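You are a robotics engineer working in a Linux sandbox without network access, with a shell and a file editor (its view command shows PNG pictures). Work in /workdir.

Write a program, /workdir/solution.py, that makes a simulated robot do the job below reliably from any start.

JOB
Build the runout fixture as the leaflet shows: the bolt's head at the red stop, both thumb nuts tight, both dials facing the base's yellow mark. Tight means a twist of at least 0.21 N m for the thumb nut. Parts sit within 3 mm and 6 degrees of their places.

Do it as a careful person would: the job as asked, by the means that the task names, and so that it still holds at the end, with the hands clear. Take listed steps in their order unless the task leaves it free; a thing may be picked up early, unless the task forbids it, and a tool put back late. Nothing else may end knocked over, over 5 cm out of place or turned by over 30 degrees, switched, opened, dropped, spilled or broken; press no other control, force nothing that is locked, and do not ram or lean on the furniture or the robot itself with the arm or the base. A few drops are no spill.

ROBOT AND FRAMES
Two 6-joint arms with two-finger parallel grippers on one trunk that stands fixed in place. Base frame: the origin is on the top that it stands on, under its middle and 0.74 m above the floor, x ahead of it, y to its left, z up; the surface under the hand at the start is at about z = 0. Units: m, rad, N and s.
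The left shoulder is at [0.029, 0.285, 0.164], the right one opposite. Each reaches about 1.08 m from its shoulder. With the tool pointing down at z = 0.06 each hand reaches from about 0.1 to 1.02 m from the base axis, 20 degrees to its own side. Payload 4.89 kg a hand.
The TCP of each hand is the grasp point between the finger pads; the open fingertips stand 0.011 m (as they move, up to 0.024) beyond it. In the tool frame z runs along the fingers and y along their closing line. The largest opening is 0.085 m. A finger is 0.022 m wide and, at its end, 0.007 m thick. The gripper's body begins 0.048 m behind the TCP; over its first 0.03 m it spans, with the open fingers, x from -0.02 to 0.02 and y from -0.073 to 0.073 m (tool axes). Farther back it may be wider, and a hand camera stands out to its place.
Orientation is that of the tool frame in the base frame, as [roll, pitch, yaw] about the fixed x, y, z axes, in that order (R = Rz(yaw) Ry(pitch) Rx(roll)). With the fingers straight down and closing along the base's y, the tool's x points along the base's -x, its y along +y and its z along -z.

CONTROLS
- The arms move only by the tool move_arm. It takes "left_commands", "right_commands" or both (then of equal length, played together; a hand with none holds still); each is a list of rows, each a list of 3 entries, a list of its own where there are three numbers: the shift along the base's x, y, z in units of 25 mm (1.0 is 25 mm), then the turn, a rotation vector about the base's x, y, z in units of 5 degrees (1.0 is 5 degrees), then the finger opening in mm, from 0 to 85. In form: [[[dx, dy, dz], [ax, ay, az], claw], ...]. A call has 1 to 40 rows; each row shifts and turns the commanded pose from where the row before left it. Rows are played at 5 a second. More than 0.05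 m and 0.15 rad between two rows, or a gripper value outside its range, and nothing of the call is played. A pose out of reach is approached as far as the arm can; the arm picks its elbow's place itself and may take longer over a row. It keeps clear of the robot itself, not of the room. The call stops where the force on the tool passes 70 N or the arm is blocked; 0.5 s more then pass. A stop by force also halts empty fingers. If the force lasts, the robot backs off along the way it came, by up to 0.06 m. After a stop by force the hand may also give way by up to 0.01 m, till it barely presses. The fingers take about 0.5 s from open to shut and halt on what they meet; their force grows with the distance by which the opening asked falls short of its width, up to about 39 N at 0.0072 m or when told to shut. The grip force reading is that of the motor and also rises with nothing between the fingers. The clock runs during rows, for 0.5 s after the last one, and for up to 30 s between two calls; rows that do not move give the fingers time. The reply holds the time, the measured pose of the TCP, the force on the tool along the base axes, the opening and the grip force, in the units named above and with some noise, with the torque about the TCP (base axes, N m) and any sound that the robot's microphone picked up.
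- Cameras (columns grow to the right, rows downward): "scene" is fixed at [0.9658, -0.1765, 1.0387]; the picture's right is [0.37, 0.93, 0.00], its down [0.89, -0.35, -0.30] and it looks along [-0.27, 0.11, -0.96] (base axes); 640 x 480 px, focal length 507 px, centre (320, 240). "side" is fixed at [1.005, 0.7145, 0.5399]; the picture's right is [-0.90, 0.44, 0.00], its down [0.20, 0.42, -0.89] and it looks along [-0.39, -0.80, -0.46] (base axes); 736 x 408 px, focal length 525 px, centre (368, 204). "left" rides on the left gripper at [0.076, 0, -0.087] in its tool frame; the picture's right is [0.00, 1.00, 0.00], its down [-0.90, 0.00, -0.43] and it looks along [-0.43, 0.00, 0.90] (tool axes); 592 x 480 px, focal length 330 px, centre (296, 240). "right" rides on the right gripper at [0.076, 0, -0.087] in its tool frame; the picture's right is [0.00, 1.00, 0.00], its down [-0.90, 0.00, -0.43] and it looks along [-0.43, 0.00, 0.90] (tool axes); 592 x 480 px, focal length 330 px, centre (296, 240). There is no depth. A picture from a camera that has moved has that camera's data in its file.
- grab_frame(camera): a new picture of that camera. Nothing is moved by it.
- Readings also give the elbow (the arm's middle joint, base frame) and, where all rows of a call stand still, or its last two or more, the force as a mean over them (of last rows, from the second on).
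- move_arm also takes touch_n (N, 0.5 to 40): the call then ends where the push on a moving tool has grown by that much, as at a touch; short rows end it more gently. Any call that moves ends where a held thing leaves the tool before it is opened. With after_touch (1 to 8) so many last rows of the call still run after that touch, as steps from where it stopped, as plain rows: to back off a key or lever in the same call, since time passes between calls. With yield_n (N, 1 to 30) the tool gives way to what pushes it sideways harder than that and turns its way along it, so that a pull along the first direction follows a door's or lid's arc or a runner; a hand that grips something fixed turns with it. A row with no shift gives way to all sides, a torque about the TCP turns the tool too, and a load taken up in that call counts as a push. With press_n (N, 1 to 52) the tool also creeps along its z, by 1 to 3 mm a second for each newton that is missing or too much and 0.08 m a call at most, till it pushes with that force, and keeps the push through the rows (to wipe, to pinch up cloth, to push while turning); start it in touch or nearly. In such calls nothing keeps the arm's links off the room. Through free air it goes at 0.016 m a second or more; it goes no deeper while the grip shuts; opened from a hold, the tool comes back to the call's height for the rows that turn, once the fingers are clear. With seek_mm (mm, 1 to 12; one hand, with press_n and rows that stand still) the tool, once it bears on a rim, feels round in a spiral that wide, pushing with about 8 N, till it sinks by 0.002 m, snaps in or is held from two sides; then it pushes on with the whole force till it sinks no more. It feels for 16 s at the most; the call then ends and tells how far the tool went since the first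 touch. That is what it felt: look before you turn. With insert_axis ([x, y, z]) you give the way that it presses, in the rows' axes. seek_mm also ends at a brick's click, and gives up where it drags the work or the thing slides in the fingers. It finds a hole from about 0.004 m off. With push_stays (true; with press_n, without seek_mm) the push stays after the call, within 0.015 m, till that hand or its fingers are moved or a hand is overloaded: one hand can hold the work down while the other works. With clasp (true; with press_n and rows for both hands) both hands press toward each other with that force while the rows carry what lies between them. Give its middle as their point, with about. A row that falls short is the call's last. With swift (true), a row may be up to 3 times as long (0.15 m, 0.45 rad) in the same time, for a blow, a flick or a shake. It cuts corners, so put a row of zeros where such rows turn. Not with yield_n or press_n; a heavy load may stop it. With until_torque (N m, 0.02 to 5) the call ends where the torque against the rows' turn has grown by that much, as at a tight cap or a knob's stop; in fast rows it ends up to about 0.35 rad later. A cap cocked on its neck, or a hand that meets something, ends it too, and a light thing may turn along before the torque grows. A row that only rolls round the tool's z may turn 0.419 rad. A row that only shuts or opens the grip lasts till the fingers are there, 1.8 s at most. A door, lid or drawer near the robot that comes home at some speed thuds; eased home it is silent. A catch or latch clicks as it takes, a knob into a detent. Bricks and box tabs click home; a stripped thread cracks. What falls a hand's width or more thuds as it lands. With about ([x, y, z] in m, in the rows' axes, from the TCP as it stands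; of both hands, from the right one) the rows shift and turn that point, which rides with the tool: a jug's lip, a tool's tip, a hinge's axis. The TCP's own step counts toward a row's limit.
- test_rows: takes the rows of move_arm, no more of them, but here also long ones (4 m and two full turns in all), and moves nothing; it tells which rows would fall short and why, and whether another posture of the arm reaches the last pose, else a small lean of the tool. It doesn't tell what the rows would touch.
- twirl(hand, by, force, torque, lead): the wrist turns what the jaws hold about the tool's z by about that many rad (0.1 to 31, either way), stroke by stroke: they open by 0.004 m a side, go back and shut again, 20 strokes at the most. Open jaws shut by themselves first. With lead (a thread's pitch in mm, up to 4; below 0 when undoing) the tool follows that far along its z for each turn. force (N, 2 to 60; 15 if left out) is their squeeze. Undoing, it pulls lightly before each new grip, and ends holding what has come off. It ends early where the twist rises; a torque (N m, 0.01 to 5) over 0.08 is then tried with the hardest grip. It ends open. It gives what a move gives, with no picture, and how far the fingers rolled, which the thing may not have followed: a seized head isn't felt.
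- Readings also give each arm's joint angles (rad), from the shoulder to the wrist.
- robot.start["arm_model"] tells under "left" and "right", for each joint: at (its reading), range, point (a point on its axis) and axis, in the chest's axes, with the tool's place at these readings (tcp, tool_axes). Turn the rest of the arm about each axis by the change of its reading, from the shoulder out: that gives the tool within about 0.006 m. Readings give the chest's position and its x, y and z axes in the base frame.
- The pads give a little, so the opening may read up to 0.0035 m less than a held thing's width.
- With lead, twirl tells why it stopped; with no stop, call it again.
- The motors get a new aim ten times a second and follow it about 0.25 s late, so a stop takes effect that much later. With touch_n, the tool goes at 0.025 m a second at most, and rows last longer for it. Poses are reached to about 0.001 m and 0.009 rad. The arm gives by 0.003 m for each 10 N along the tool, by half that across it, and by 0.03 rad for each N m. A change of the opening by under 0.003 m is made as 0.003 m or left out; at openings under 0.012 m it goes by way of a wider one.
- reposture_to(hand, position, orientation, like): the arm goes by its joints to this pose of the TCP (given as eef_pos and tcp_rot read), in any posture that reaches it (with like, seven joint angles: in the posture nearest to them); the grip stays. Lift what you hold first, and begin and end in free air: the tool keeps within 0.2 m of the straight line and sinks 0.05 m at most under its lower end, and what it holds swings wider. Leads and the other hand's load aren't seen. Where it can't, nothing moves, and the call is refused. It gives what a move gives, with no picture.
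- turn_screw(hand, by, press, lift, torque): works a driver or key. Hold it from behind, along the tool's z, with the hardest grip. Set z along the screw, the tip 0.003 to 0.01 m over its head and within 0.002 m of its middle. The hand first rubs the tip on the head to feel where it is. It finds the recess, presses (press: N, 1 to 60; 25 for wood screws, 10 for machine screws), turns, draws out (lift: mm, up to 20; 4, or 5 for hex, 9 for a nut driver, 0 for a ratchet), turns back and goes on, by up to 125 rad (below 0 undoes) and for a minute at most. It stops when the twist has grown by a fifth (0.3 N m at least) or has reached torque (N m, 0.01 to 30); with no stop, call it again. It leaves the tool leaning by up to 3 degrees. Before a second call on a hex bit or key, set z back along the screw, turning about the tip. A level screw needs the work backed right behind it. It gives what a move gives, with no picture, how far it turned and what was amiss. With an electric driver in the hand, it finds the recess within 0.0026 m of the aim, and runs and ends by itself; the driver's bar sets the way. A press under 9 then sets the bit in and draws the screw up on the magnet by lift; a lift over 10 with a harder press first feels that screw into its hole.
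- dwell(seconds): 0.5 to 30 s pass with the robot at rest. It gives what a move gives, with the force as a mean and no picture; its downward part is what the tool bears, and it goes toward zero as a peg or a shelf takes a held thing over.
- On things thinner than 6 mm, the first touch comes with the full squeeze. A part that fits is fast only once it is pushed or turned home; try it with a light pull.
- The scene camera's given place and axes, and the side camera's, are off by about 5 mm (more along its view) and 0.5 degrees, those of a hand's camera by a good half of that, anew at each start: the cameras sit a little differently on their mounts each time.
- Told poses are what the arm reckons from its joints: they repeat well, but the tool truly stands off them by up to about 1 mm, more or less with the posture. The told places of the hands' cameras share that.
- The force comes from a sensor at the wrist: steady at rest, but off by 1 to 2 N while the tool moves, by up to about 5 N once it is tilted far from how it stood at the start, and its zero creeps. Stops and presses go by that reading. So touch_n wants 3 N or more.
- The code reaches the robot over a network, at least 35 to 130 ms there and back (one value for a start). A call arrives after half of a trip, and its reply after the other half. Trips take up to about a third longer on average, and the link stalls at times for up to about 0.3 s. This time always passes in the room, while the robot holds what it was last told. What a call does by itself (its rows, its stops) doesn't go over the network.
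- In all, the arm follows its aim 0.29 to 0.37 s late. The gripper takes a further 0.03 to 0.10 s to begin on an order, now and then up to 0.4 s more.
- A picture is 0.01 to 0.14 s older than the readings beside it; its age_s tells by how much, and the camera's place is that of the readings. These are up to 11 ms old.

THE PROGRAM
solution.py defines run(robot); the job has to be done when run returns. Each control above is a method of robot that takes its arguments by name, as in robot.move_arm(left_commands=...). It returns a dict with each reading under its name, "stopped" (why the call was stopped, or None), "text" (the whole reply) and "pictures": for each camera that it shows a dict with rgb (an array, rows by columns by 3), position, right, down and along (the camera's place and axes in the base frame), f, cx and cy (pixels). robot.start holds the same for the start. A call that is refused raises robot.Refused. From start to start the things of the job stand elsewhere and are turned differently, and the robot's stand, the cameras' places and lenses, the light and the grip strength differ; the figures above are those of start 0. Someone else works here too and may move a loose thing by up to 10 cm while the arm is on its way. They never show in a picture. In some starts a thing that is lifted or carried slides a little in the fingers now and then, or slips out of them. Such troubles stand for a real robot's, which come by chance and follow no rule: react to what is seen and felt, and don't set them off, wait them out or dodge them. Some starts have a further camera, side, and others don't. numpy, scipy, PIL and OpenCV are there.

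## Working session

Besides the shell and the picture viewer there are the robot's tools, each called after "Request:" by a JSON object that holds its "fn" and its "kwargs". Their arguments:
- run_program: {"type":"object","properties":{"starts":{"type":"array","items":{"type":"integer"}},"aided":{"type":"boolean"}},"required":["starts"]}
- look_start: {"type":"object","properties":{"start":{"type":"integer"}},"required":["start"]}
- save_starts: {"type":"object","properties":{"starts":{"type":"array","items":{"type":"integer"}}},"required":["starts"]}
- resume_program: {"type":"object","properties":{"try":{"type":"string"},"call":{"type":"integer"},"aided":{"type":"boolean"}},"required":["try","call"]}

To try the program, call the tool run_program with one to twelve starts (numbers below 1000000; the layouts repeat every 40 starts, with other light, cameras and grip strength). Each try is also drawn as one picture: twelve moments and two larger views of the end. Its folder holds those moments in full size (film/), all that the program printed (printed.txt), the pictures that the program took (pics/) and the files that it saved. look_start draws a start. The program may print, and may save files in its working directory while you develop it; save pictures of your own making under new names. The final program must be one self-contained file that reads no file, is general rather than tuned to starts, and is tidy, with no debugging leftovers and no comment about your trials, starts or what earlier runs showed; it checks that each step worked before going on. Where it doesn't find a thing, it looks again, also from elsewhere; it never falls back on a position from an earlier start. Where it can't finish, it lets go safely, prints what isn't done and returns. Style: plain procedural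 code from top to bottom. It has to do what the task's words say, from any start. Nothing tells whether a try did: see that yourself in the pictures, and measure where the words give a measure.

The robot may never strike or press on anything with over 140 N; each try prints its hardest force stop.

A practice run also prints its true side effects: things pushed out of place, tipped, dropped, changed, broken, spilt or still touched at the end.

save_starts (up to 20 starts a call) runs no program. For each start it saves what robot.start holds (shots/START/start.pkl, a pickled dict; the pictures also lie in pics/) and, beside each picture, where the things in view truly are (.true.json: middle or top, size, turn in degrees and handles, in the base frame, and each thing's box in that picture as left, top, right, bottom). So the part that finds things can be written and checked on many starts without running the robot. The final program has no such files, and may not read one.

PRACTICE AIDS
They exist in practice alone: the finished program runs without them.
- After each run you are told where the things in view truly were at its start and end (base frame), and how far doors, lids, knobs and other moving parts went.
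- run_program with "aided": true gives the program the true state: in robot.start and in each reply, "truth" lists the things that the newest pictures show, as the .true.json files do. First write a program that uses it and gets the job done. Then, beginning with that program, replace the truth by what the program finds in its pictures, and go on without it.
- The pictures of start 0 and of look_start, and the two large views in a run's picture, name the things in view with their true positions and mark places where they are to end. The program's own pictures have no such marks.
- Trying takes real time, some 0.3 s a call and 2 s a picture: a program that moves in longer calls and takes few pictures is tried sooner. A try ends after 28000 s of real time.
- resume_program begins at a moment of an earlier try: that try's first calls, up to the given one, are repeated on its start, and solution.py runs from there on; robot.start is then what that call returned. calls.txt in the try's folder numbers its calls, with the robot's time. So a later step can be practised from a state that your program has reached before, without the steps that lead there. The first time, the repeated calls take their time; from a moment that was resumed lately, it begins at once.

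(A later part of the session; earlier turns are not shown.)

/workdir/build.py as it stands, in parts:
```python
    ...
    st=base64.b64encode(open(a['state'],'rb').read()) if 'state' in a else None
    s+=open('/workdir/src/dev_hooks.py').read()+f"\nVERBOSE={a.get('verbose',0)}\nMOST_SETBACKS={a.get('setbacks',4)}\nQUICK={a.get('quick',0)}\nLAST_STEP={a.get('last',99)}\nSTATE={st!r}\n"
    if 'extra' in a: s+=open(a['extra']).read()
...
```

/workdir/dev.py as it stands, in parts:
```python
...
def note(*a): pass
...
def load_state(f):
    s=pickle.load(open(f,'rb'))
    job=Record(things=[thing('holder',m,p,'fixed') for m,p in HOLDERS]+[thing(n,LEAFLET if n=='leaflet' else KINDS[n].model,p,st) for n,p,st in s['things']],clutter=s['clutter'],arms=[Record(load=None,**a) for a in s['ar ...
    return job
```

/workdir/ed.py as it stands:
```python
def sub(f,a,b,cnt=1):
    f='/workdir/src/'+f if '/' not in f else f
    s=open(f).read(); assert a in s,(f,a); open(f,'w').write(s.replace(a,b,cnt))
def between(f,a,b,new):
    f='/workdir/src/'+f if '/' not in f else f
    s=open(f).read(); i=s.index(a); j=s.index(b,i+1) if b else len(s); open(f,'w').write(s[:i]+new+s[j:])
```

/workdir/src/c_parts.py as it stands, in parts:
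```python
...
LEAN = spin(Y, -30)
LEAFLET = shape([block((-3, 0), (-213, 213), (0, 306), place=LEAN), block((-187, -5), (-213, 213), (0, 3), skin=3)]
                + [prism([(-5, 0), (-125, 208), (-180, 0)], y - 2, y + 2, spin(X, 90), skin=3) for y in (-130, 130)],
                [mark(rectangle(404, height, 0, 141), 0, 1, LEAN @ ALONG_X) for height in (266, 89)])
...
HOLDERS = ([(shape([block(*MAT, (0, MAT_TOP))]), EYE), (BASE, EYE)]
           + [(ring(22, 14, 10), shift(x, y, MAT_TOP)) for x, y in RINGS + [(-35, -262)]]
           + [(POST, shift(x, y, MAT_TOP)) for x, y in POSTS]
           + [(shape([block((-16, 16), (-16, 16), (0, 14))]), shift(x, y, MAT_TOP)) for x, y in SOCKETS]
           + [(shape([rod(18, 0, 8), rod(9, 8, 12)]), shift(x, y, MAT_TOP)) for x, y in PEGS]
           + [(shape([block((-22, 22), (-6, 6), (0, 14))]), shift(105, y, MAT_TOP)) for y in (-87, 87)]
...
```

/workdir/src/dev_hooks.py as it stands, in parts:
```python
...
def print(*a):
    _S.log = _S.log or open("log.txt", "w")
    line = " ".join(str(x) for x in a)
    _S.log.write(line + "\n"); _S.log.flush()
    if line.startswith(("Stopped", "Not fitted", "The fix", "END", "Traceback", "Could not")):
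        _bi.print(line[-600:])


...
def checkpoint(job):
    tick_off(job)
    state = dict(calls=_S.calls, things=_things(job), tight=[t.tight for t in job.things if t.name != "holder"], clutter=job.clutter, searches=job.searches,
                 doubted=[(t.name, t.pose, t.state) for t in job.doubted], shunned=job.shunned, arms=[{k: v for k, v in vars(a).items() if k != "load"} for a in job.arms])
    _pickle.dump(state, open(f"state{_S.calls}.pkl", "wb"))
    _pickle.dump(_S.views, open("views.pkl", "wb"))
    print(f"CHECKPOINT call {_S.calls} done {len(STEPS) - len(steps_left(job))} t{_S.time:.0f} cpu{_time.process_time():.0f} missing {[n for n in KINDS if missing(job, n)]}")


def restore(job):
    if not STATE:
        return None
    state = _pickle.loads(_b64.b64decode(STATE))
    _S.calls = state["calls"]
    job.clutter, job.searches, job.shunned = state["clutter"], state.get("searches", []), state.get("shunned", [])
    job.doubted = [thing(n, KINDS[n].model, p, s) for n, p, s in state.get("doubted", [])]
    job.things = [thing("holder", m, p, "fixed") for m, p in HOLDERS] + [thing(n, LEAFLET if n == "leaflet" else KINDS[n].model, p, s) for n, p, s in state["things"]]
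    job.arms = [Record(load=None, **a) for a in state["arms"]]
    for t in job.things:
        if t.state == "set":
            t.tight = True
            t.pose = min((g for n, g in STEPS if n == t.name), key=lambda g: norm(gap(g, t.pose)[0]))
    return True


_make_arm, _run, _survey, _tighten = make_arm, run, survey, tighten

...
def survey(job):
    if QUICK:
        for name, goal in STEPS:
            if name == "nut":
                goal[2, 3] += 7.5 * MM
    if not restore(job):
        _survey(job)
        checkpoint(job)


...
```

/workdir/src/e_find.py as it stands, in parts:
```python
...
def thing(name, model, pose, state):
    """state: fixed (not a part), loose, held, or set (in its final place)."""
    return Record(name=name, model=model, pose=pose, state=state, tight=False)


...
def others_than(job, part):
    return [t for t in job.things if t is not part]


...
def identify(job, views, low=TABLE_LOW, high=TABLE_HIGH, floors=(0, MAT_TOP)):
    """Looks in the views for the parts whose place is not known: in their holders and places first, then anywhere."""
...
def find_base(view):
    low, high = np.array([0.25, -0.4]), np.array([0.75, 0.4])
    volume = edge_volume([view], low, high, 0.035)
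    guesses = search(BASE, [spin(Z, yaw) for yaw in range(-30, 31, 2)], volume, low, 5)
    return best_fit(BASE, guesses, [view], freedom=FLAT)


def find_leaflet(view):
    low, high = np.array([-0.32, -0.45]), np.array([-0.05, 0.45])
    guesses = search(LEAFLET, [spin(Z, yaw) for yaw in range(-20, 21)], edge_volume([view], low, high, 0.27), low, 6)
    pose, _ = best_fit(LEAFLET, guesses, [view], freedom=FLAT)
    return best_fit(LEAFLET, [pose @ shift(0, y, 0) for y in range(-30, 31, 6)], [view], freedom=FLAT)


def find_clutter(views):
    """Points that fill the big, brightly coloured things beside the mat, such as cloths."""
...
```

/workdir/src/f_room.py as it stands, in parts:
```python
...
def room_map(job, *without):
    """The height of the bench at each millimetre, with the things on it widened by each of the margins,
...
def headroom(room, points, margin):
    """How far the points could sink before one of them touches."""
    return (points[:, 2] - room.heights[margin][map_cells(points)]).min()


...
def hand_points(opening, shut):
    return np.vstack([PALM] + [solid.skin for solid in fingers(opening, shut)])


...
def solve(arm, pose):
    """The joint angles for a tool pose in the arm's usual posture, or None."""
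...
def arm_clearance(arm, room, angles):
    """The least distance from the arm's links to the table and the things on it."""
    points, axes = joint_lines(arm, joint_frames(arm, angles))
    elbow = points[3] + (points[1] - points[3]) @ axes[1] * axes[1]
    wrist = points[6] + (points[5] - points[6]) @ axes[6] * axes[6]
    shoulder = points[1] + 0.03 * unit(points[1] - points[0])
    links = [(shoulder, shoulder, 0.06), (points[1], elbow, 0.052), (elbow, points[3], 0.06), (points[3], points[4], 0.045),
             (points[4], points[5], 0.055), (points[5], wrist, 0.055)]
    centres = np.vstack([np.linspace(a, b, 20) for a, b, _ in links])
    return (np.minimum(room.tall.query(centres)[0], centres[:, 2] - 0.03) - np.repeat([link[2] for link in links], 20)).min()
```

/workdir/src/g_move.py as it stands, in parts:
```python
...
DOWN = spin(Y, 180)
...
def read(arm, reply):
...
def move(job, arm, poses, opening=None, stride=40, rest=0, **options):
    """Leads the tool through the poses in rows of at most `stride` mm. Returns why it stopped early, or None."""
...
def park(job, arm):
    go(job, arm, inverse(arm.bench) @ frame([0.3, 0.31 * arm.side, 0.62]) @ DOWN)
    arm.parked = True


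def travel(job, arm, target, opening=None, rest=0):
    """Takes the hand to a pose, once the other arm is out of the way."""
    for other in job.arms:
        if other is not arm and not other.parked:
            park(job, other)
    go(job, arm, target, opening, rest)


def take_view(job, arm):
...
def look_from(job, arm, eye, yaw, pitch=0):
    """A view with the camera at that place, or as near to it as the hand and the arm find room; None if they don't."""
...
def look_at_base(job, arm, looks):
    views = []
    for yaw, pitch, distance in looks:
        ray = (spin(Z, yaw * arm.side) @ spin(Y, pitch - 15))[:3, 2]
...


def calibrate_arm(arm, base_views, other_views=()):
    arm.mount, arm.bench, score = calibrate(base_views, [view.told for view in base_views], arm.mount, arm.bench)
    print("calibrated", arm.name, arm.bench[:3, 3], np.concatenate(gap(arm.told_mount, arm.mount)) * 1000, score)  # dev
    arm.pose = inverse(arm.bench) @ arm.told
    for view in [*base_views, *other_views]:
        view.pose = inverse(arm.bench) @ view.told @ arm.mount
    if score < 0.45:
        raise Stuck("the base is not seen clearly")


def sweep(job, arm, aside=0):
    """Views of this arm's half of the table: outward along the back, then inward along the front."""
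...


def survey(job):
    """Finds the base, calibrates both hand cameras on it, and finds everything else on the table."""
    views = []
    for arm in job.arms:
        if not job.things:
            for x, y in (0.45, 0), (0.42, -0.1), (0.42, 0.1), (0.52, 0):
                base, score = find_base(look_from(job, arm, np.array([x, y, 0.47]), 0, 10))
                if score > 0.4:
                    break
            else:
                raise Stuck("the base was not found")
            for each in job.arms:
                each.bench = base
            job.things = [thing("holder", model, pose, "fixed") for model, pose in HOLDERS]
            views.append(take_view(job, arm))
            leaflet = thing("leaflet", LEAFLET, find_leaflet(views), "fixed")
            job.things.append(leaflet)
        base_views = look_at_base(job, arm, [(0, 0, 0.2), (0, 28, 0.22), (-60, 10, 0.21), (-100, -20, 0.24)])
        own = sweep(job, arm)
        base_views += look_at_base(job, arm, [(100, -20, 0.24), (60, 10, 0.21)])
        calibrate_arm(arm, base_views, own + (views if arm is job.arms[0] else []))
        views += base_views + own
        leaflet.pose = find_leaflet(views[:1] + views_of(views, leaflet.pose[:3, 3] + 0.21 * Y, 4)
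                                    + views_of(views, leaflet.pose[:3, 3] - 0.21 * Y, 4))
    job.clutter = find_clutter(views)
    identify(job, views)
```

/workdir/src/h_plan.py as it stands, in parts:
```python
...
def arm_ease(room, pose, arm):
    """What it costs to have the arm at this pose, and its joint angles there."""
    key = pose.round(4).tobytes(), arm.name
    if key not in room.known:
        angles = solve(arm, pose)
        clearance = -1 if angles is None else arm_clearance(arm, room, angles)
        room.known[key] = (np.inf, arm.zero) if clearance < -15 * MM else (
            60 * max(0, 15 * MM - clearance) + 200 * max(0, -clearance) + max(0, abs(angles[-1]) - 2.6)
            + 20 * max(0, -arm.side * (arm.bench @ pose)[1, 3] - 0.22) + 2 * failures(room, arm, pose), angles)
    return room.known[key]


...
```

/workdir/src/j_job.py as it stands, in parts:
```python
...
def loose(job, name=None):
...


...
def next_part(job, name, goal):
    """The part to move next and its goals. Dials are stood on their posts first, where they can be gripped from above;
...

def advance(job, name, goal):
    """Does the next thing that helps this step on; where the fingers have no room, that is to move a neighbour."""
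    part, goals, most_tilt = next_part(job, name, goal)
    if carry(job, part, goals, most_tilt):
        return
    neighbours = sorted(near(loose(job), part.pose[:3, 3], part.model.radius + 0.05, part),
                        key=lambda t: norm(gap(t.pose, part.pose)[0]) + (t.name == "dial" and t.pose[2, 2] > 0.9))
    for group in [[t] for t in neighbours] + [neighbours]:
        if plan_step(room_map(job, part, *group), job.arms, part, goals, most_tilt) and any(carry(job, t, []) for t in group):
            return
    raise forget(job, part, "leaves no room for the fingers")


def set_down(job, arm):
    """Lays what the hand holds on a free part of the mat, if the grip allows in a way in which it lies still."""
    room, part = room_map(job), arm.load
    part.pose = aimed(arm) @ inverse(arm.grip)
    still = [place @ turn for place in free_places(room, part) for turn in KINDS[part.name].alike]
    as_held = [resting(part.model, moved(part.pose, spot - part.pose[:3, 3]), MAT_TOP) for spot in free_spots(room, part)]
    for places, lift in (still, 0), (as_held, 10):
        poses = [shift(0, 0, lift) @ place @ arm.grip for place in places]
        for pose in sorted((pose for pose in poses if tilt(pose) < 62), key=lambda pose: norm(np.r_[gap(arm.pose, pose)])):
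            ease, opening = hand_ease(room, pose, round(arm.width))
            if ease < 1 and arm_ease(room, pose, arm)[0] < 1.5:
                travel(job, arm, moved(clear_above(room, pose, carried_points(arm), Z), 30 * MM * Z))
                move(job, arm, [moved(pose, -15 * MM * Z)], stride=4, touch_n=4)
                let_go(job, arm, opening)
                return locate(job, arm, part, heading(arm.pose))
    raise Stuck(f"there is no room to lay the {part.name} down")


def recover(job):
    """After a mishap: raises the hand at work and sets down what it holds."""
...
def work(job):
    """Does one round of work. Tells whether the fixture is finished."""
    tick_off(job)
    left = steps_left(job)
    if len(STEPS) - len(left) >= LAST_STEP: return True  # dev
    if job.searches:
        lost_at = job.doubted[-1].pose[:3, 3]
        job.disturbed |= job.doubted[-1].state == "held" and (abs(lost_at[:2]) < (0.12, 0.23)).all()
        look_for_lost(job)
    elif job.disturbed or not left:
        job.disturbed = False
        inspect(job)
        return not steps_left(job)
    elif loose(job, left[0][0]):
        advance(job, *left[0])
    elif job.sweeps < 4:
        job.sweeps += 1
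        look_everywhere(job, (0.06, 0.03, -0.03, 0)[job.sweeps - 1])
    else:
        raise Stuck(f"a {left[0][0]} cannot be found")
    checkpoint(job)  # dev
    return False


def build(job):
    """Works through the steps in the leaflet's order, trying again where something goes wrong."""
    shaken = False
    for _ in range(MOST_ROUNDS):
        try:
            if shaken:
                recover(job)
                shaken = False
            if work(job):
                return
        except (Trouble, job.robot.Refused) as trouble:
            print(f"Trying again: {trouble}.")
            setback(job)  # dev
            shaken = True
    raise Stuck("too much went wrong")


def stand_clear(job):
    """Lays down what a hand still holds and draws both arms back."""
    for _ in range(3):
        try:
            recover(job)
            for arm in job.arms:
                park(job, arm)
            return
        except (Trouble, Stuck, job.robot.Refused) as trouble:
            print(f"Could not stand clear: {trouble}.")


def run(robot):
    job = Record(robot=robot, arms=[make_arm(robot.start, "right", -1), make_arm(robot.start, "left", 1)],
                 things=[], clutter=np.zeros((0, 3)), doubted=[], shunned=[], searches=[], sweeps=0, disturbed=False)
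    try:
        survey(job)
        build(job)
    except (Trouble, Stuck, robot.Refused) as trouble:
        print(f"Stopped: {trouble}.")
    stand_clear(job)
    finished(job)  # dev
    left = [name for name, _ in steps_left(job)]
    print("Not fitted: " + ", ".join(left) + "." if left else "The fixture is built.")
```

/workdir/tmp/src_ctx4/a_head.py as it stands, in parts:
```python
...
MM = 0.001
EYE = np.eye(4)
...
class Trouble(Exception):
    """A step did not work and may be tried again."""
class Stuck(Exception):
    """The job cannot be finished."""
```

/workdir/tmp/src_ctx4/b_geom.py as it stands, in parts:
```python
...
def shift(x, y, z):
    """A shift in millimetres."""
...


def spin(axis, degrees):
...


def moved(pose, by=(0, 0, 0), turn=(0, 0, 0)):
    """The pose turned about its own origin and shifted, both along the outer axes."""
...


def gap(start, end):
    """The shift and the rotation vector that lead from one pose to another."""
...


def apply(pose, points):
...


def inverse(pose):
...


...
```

```bash
cd /workdir; python - <<'E'
from ed import *
sub('f_room.py','''    links = [(shoulder, shoulder, 0.06), (points[1], elbow, 0.052), (elbow, points[3], 0.06), (points[3], points[4], 0.045),
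             (points[4], points[5], 0.055), (points[5], wrist, 0.055)]''','''    links = [(shoulder, shoulder, 0.065), (points[1], elbow, 0.05), (elbow, points[3], 0.06), (points[3], points[4], 0.045),
             (points[4], points[5], 0.048), (points[5], wrist, 0.048)]''')
sub('h_plan.py','''(np.inf, arm.zero) if clearance < -15 * MM else (
            60 * max(0, 15 * MM - clearance) + 200 * max(0, -clearance) + max(0, abs(angles[-1]) - 2.6)''','''(np.inf, arm.zero) if clearance < 0 else (
            60 * max(0, 20 * MM - clearance) + max(0, abs(angles[-1]) - 2.6)''')
between('g_move.py','def survey',None,'''def locate_base(job, arm):
    """Finds the base, which fixes the bench frame and the places of the holders."""
    for x, y in (0.45, 0), (0.42, -0.1), (0.42, 0.1), (0.52, 0):
        view = look_from(job, arm, np.array([x, y, 0.47]), 0, 10)
        base, score = find_base(view) if view else (None, 0)
        if score > 0.4:
            job.things = [thing("holder", model, pose, "fixed") for model, pose in HOLDERS]
            for each in job.arms:
                each.bench, each.pose = base, inverse(base) @ each.told
            return
    raise Stuck("the base was not found")


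def locate_leaflet(job, arm):
    """Finds the leaflet's stand, and notes where it stood when it was first seen."""
    for x, y, pitch in (0.09, 0, 55), (0.15, 0.08, 55), (0.04, 0.04, 50):
        view = look_from(job, arm, np.array([x, y * arm.side, 0.48]), 0, pitch)
        pose, score = find_leaflet(view) if view else (None, 0)
        if view: note("located", "leaflet", pose, job.leaflet.pose if job.leaflet else EYE, score)  # dev
        if score > 0.25:
            if job.leaflet is None:
                job.leaflet, job.leaflet_home = thing("leaflet", LEAFLET, pose, "fixed"), pose
                job.things.append(job.leaflet)
            job.leaflet.pose = pose
            return
    raise Trouble("the leaflet is not seen")


def survey(job):
    """Finds the base and the leaflet, calibrates both hand cameras on the base, and finds everything else."""
    if not job.things:
        locate_base(job, job.arms[0])
    views = [take_view(job, job.arms[0])]
    locate_leaflet(job, job.arms[0])
    for arm in job.arms:
        base_views = look_at_base(job, arm, [(0, 0, 0.2), (0, 28, 0.22), (-60, 10, 0.21), (-100, -20, 0.24)])
        own = sweep(job, arm)
        base_views += look_at_base(job, arm, [(100, -20, 0.24), (60, 10, 0.21)])
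        calibrate_arm(arm, base_views, own + (views if arm is job.arms[0] else []))
        views += base_views + own
    job.clutter = find_clutter(views)
    identify(job, views)
    job.surveyed = True


''')
sub('g_move.py','raise Stuck("the base is not seen clearly")','raise Trouble("the base is not seen clearly")')
sub('j_job.py','''def advance(job, name, goal):
    """Does the next thing that helps this step on; where the fingers have no room, that is to move a neighbour."""
    part, goals, most_tilt = next_part(job, name, goal)
''','''def hampered(job, part):
    """Whether the leaflet stands so far to one side that the upper arm might brush it in reaching for the part."""
    arm = job.arms[int((job.arms[0].bench @ job.leaflet.pose)[1, 3] > 0)]
    angles = solve(arm, moved(DOWN, [*part.pose[:2, 3], 0.06]))
    return (abs((arm.bench @ job.leaflet.pose)[1, 3]) > 0.025 and angles is not None and angles[0] * arm.axes[0, 2] * arm.side > 0
            and arm_clearance(arm, room_map(job, *others_than(job, job.leaflet)), angles) < 25 * MM)


def slide_leaflet(job, by):
    """Pushes the leaflet's stand along the mat's edge with the open fingers, once no part lies in its way."""
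    leaflet, way = job.leaflet, np.sign(by)
    for part in loose(job):
        points = apply(inverse(leaflet.pose), apply(part.pose, part.model.skin))
        if ((points[:, 0] < 12 * MM) & (abs(points[:, 1] - by / 2) < 0.26 + abs(by) / 2)).any():
            return move_part(job, part, [], 0)
    arm = job.arms[int(way < 0)]
    beside = leaflet.pose @ LEAN @ shift(-4, -way * 239, 166) @ spin(Y, -90) @ spin(Z, -way * 90)
    before = beside @ shift(0, 0, -60)
    travel(job, arm, before, 85)
    if not move(job, arm, [beside], stride=5, touch_n=6):
        move(job, arm, [moved(beside, (by + way * 15 * MM) * Y)], stride=5, touch_n=12)
        leaflet.pose = moved(leaflet.pose, (arm.pose[1, 3] - beside[1, 3] - way * 15 * MM) * Y)
    move(job, arm, [arm.pose @ shift(15, 0, 0), arm.pose @ shift(15, 0, -60)], stride=10)
    locate_leaflet(job, arm)


def restore_leaflet(job):
    for _ in range(5):
        away = gap(job.leaflet.pose, job.leaflet_home)[0][1] if job.leaflet else 0
        if abs(away) < 15 * MM:
            return
        slide_leaflet(job, away)
    raise Stuck("the leaflet is not back in its place")


def advance(job, name, goal):
    """Does the next thing that helps this step on."""
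    part, goals, most_tilt = next_part(job, name, goal)
    if hampered(job, part):
        slide_leaflet(job, -(job.arms[0].bench @ job.leaflet.pose)[1, 3])
    else:
        move_part(job, part, goals, most_tilt)


def move_part(job, part, goals, most_tilt):
    """Carries the part or, where the fingers have no room, one of its neighbours."""
''')
# order: move_part before its users
s=open('src/j_job.py').read()
i=s.index('def move_part'); j=s.index('def set_down'); blk=s[i:j]; s=s[:i]+s[j:]; k=s.index('def hampered'); s=s[:k]+blk+s[k:]; open('src/j_job.py','w').write(s)
sub('j_job.py','''    if job.searches:
        lost_at''','''    if not job.surveyed:
        survey(job)
    elif job.searches:
        lost_at''')
sub('j_job.py','''        survey(job)
        build(job)
    except (Trouble, Stuck, robot.Refused) as trouble:''','''        build(job)
    except Stuck as trouble:''')
sub('j_job.py','''things=[], clutter=np.zeros((0, 3)), doubted=[], shunned=[], searches=[], sweeps=0, disturbed=False)''','''things=[], leaflet=None, leaflet_home=None, clutter=np.zeros((0, 3)), surveyed=False,
                 doubted=[], shunned=[], searches=[], sweeps=0, disturbed=False)''')
between('j_job.py','def stand_clear','def run','''def stand_clear(job):
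    """Lays down what a hand still holds, puts the leaflet back and draws both arms up."""
    for duty in recover, restore_leaflet, park_both:
        for attempt in range(3):
            try:
                if attempt:
                    recover(job)
                duty(job)
                break
            except (Trouble, Stuck, job.robot.Refused) as trouble:
                print(f"While clearing up: {trouble}.")


''')
sub('g_move.py','def travel','''def park_both(job):
    for arm in sorted(job.arms, key=lambda arm: arm.parked):
        park(job, arm)


def travel''')
# dev hooks
sub('dev_hooks.py','shunned=job.shunned, arms','shunned=job.shunned, home=job.leaflet_home, arms')
sub('dev_hooks.py','''    for t in job.things:
        if t.state == "set":''','''    job.leaflet, job.surveyed = [t for t in job.things if t.name == "leaflet"][0], True
    job.leaflet_home = state.get("home", job.leaflet.pose)
    for t in job.things:
        if t.state == "set":''')
sub('dev_hooks.py','_make_arm, _run, _survey, _tighten = make_arm, run, survey, tighten','_make_arm, _run, _build, _tighten = make_arm, run, build, tighten')
sub('dev_hooks.py','def survey(job):','def build(job):')
sub('dev_hooks.py','''    if not restore(job):
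        _survey(job)
        checkpoint(job)''','''    restore(job)
    _build(job)''')
sub('dev_hooks.py','"Could not"','"While clear"')
sub('/workdir/dev.py',"shunned=[],doubted=[])\n    return job\n","shunned=[],doubted=[])\n    job.leaflet=[t for t in job.things if t.name=='leaflet'][0]\n    return job\n")
E
cat > t44.py <<'E'
from dev import *
for s in ('022_start9','022_start14','022_start21','022_start5','022_start1','020_start6','020_start7','020_start8','020_start12'):
    job=load_state(f'runs/{s}/state77.pkl'); L=job.leaflet; L.pose=moved(L.pose,turn=-gap(EYE,L.pose)[1]*[1,1,0]); L.pose[2,3]=0
    by=-(job.arms[0].bench@L.pose)[1,3]
    print(s,job.arms[0].bench[:2,3]*1000,'by',round(by*1000),[(t.name,(t.pose[:2,3]*1000).round()) for t in loose(job) if hampered(job,t)])
    for by in (by,-by):
        way=np.sign(by); arm=job.arms[int(way<0)]
        beside = L.pose @ LEAN @ shift(-4, -way * 239, 166) @ spin(Y, -90) @ spin(Z, -way * 90)
        room=room_map(job)
        for p in (beside@shift(0,0,-60),beside):
            q=solve(arm,p); print('    ',arm.name,(arm.bench@p)[:3,3]*1000,p[:3,0],p[:3,2],None if q is None else (q*57.3,round(arm_clearance(arm,room,q)*1000)),round(headroom(room,apply(p,hand_points(85,85)),1)*1000))
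        print('     blockers',[t.name for t in loose(job) if (lambda points:((points[:, 0] < 12 * MM) & (abs(points[:, 1] - by / 2) < 0.26 + abs(by) / 2)).any())(apply(inverse(L.pose), apply(t.pose, t.model.skin)))])
        L.pose=moved(L.pose,by*Y); p=moved(beside,(by+way*.015)*Y); q=solve(arm,p); print('     end',None if q is None else (q*57.3,round(arm_clearance(arm,room_map(job),q)*1000)))
E
python t44.py
```

```text
022_start9 [425.2 100.5] by -131 [('washer', array([170., 265.])), ('nut', array([166., 378.])), ('nut', array([ 29., 390.])), ('dial', array([ 68., 290.]))]
     left [302.1 371.5 171.8] [0. 1. 0.] [-0.9  0.  -0.5] (array([-10.2,   6.9,   0. , 114.9,  62.4, 100.3, -96. ]), 32) 114
     left [250.1 373.  141.8] [0. 1. 0.] [-0.9  0.  -0.5] (array([-11.8,   2.6,   0. , 125.1,  68.4, 101.7, -96.8]), 34) 90
     blockers ['dowel']
     end (array([  9. ,   8.4,   0. , 118.4,  67. ,  83.6, -86.3]), 69)
     right [ 289.9 -238.1  171.2] [-0. -1. -0.] [-0.9  0.  -0.5] (array([  5.5,   9.4,   0. , 112. ,  61.6,  84. , -86.6]), 69) 114
     right [ 237.9 -236.8  141.2] [-0. -1. -0.] [-0.9  0.  -0.5] (array([  6.4,   5.8,   0. , 121.6,  67.6,  83.3, -86.1]), 69) 33
     blockers ['dowel']
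     end (array([ 24.6,  15.4,   0. , 110. ,  68.2,  67.7, -76.3]), 69)
022_start14 [425.  -99.8] by 99 [('vee', array([ 207., -325.])), ('dowel', array([ 179., -228.])), ('vee', array([  24., -411.])), ('dowel', array([ 231., -262.])), ('riser', array([ -51., -319.]))]
     right [ 298.2 -338.5  171.2] [ 0. -1.  0.] [-0.9 -0.  -0.5] (array([ -6.8,   7.1,   0. , 114.9,  62.1,  95.9, -93.4]), 38) 61
     right [ 246.2 -338.5  141.2] [ 0. -1.  0.] [-0.9 -0.  -0.5] (array([ -7.7,   2.9,   0. , 124.9,  68. ,  96.7, -93.9]), 44) 90
     blockers []
     end (array([  8.7,   7.9,   0. , 119.3,  67.4,  82.5, -85.6]), 70)
     left [299.2 239.3 171.1] [-0.  1. -0.] [-0.9 -0.  -0.5] (array([  5.9,  10.8,   0. , 110.4,  61.3,  85. , -87.1]), 70) 96
     left [247.2 239.5 141.1] [-0.  1. -0.] [-0.9 -0.  -0.5] (array([  6.7,   7.2,   0. , 120.1,  67.4,  84.4, -86.8]), 70) 90
     blockers []
     end (array([ 21. ,  14.2,   0. , 111.7,  67.5,  72.1, -79.2]), 70)
022_start21 [ 425.3 -100.1] by 126 [('dowel', array([ 254., -340.])), ('vee', array([ 105., -392.])), ('dowel', array([ 183., -338.])), ('vee', array([ 236., -243.]))]
     right [ 316.2 -365.4  171.3] [ 0. -1.  0.] [-0.9 -0.  -0.5] (array([ -9.9,   8.5,   0. , 113. ,  62. ,  98.7, -95. ]), 46) 51
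     right [ 264.3 -365.5  141.3] [ 0. -1.  0.] [-0.9 -0.  -0.5] (array([-11.2,   4.6,   0. , 123. ,  68.1,  99.8, -95.7]), 50) 90
     blockers ['dial']
     end (array([  8.3,   9.9,   0. , 116.7,  66.9,  82.9, -85.9]), 70)
     left [314.8 239.3 171.2] [-0.  1. -0.] [-0.9 -0.  -0.5] (array([  5.6,  12.6,   0. , 108.1,  60.8,  85. , -87.1]), 70) 85
     left [262.8 239.1 141.2] [-0.  1. -0.] [-0.9 -0.  -0.5] (array([  6.3,   9. ,   0. , 117.9,  67. ,  84.4, -86.8]), 70) 76
     blockers ['dial']
     end (array([ 23.2,  17.7,   0. , 107. ,  66.8,  70. , -77.9]), 70)
022_start5 [425.  100.3] by -93 [('washer', array([100., 265.])), ('washer', array([170., 265.])), ('column', array([170., 197.])), ('column', array([100., 197.])), ('nut', array([191., 391.])), ('nut', array([124., 327.])), ('dial', array([-65., 311.]))]
     left [261.3 326.1 171.8] [-0.1  1.   0. ] [-0.9 -0.1 -0.5] (array([ -9. ,   1.6,   0. , 120.7,  62.3,  92.3, -91.3]), 10) 121
     left [209.6 320.3 141.8] [-0.1  1.   0. ] [-0.9 -0.1 -0.5] (array([ -9.4,  -2.7,   0. , 130.3,  67.6,  92.7, -91.5]), 16) 91
     blockers ['dowel', 'dowel']
     end (array([  7.7,   2.5,   0. , 125.3,  68.5,  77.8, -82.8]), 69)
     right [ 317.  -241.6  171.4] [ 0.1 -1.  -0. ] [-0.9 -0.1 -0.5] (array([  8.3,  13.8,   0. , 106.6,  60.3,  88.7, -89.3]), 69) 89
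     right [ 265.4 -247.7  141.4] [ 0.1 -1.  -0. ] [-0.9 -0.1 -0.5] (array([  8.4,   9.9,   0. , 116.7,  66.6,  88.6, -89.2]), 69) 26
     blockers ['dowel', 'dowel']
     end (array([ 21.3,  16.6,   0. , 108.1,  65.5,  77.5, -82.7]), 69)
022_start1 [424.3 100. ] by -82 [('washer', array([100., 265.])), ('washer', array([170., 265.])), ('column', array([170., 197.])), ('nut', array([227., 293.])), ('nut', array([ 75., 326.])), ('dial', array([230., 437.])), ('dial', array([-42., 337.]))]
     left [285.  319.1 171.4] [-0.  1.  0.] [-0.9 -0.  -0.5] (array([ -5.7,   5.5,   0. , 116.5,  62.1,  92.7, -91.6]), 32) 107
     left [233.1 316.7 141.4] [-0.  1.  0.] [-0.9 -0.  -0.5] (array([ -6.1,   1.4,   0. , 126.4,  67.8,  93.1, -91.8]), 39) 90
     blockers []
     end (array([  8.2,   5.9,   0. , 121.5,  67.8,  80.6, -84.5]), 69)
     right [ 306.6 -240.3  171.2] [ 0. -1. -0.] [-0.9 -0.  -0.5] (array([  6.8,  12. ,   0. , 108.8,  60.9,  86.4, -87.9]), 69) 114
     right [ 254.7 -242.7  141.2] [ 0. -1. -0.] [-0.9 -0.  -0.5] (array([  7.3,   8.3,   0. , 118.7,  67. ,  86. , -87.7]), 69) 26
     blockers []
     end (array([ 19.4,  14.3,   0. , 111.3,  66.6,  75.6, -81.5]), 69)
020_start6 [475.2 -99.9] by 110 [('dowel', array([ 238., -320.])), ('vee', array([ 153., -397.]))]
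     right [ 334.4 -348.4  171.7] [-0. -1. -0.] [-0.9  0.  -0.5] (array([ -8.1,  11.1,   0. , 109.9,  61.3,  95.8, -93.3]), 64) 72
     right [ 282.5 -347.1  141.7] [-0. -1. -0.] [-0.9  0.  -0.5] (array([ -9. ,   7.2,   0. , 119.9,  67.3,  96.5, -93.8]), 69) 90
     blockers ['dial']
     end (array([  7.6,  11.8,   0. , 114.3,  66.4,  82.1, -85.4]), 69)
     left [344.9 238.6 171.6] [0. 1. 0.] [-0.9  0.  -0.5] (array([  5.9,  16.3,   0. , 103.1,  59.5,  85.9, -87.6]), 69) 95
     left [293.  239.7 141.6] [0. 1. 0.] [-0.9  0.  -0.5] (array([  6.4,  12.6,   0. , 113.3,  66. ,  85.5, -87.4]), 69) 78
     blockers ['dial']
     end (array([ 20.7,  19.8,   0. , 103.8,  65.1,  73.2, -79.9]), 69)
020_start7 [475.   50.4] by 0 []
     right [ 366.  -239.3  171.9] [-0. -1.  0.] [-0.9  0.  -0.5] (array([  5.1,  18.3,   0. , 100.3,  58.8,  85.5, -87.4]), 69) 83
     right [ 314.  -239.2  141.9] [-0. -1.  0.] [-0.9  0.  -0.5] (array([  5.7,  14.6,   0. , 110.7,  65.4,  85. , -87.1]), 69) 60
     blockers ['vee']
     end (array([  7.5,  15.3,   0. , 109.8,  65.3,  83.4, -86.2]), 69)
     left [367.2 238.8 171.3] [ 0.  1. -0.] [-0.9  0.  -0.5] (array([  5.2,  18.6,   0. , 100.1,  58.8,  85.6, -87.5]), 69) 114
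     left [315.3 239.  141.3] [ 0.  1. -0.] [-0.9  0.  -0.5] (array([  5.8,  14.8,   0. , 110.5,  65.4,  85.2, -87.2]), 69) 90
     blockers ['vee']
     end (array([  7.6,  15.5,   0. , 109.6,  65.3,  83.6, -86.3]), 69)
020_start8 [ 474.9 -100.2] by 108 []
     right [ 348.  -347.4  170.9] [ 0. -1.  0.] [-0.9 -0.  -0.5] (array([ -6.9,  13.2,   0. , 107.4,  60.8,  96.5, -93.8]), 70) 61
     right [ 296.1 -348.   140.9] [ 0. -1.  0.] [-0.9 -0.  -0.5] (array([ -7.8,   9.2,   0. , 117.8,  67.2,  97.3, -94.3]), 70) 90
     blockers ['dial']
     end (array([  7.9,  13.6,   0. , 112.1,  65.9,  83.7, -86.4]), 70)
     left [343.  238.9 171.5] [-0.  1. -0.] [-0.9 -0.  -0.5] (array([  5.2,  15.8,   0. , 103.8,  59.8,  85.1, -87.1]), 69) 94
     left [291.  238.4 141.5] [-0.  1. -0.] [-0.9 -0.  -0.5] (array([  5.8,  12.1,   0. , 113.9,  66.2,  84.5, -86.8]), 69) 75
     blockers ['dial']
     end (array([ 20. ,  19. ,   0. , 105. ,  65.6,  72.3, -79.4]), 69)
020_start12 [475.  -49.4] by 40 []
     right [ 353.2 -278.2  171.4] [-0. -1.  0.] [-0.9  0.  -0.5] (array([  0.6,  15.3,   0. , 104.5,  59.8,  89. , -89.4]), 69) 114
     right [ 301.2 -277.7  141.4] [-0. -1.  0.] [-0.9  0.  -0.5] (array([  0.8,  11.7,   0. , 114.5,  66.1,  88.8, -89.3]), 69) 90
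     blockers []
     end (array([  7.5,  13.9,   0. , 111.5,  65.7,  83. , -85.9]), 69)
     left [359.3 239.8 172.6] [ 0.  1. -0.] [-0.9  0.  -0.5] (array([  5.5,  17.8,   0. , 100.9,  58.8,  86. , -87.7]), 68) 88
     left [307.4 240.5 142.6] [ 0.  1. -0.] [-0.9  0.  -0.5] (array([  6. ,  14. ,   0. , 111.2,  65.3,  85.5, -87.4]), 68) 90
     blockers []
     end (array([ 12.3,  16.8,   0. , 107.5,  64.8,  80.1, -84.2]), 68)
```

```bash
cd /workdir; ls; wc -l src/*
```

```text
build.py
data
dev.py
dev1.py
dev1b.py
ed.py
mkset.py
pics
runs
shots
show.sh
solution.py
src
src_bak7
src_bak8
start0
t1.py
t10.py
t11.py
t12.py
t13.py
t14.py
t15.py
t16.py
t17.py
t18.py
t19.py
t2.py
t20.py
t21.py
t22.py
t23.py
t24.py
t25.py
t26.py
t27.py
t28.py
t29.py
t3.py
t30.py
t31.py
t32.py
t33.py
t34.py
t35.py
t36.py
t37.py
t38.py
t39.py
t4.py
t40.py
t41.py
t42.py
t43.py
t44.py
t5.py
t6.py
t7.py
t8.py
t9.py
tmp
tools.py
tv.py
x1.py
   27 src/a_head.py
  146 src/b_geom.py
  115 src/c_parts.py
  205 src/d_see.py
   35 src/dev_collect.py
  133 src/dev_hooks.py
  220 src/e_find.py
  113 src/f_room.py
  230 src/g_move.py
  151 src/h_plan.py
  283 src/i_carry.py
  248 src/j_job.py
 1906 total
```

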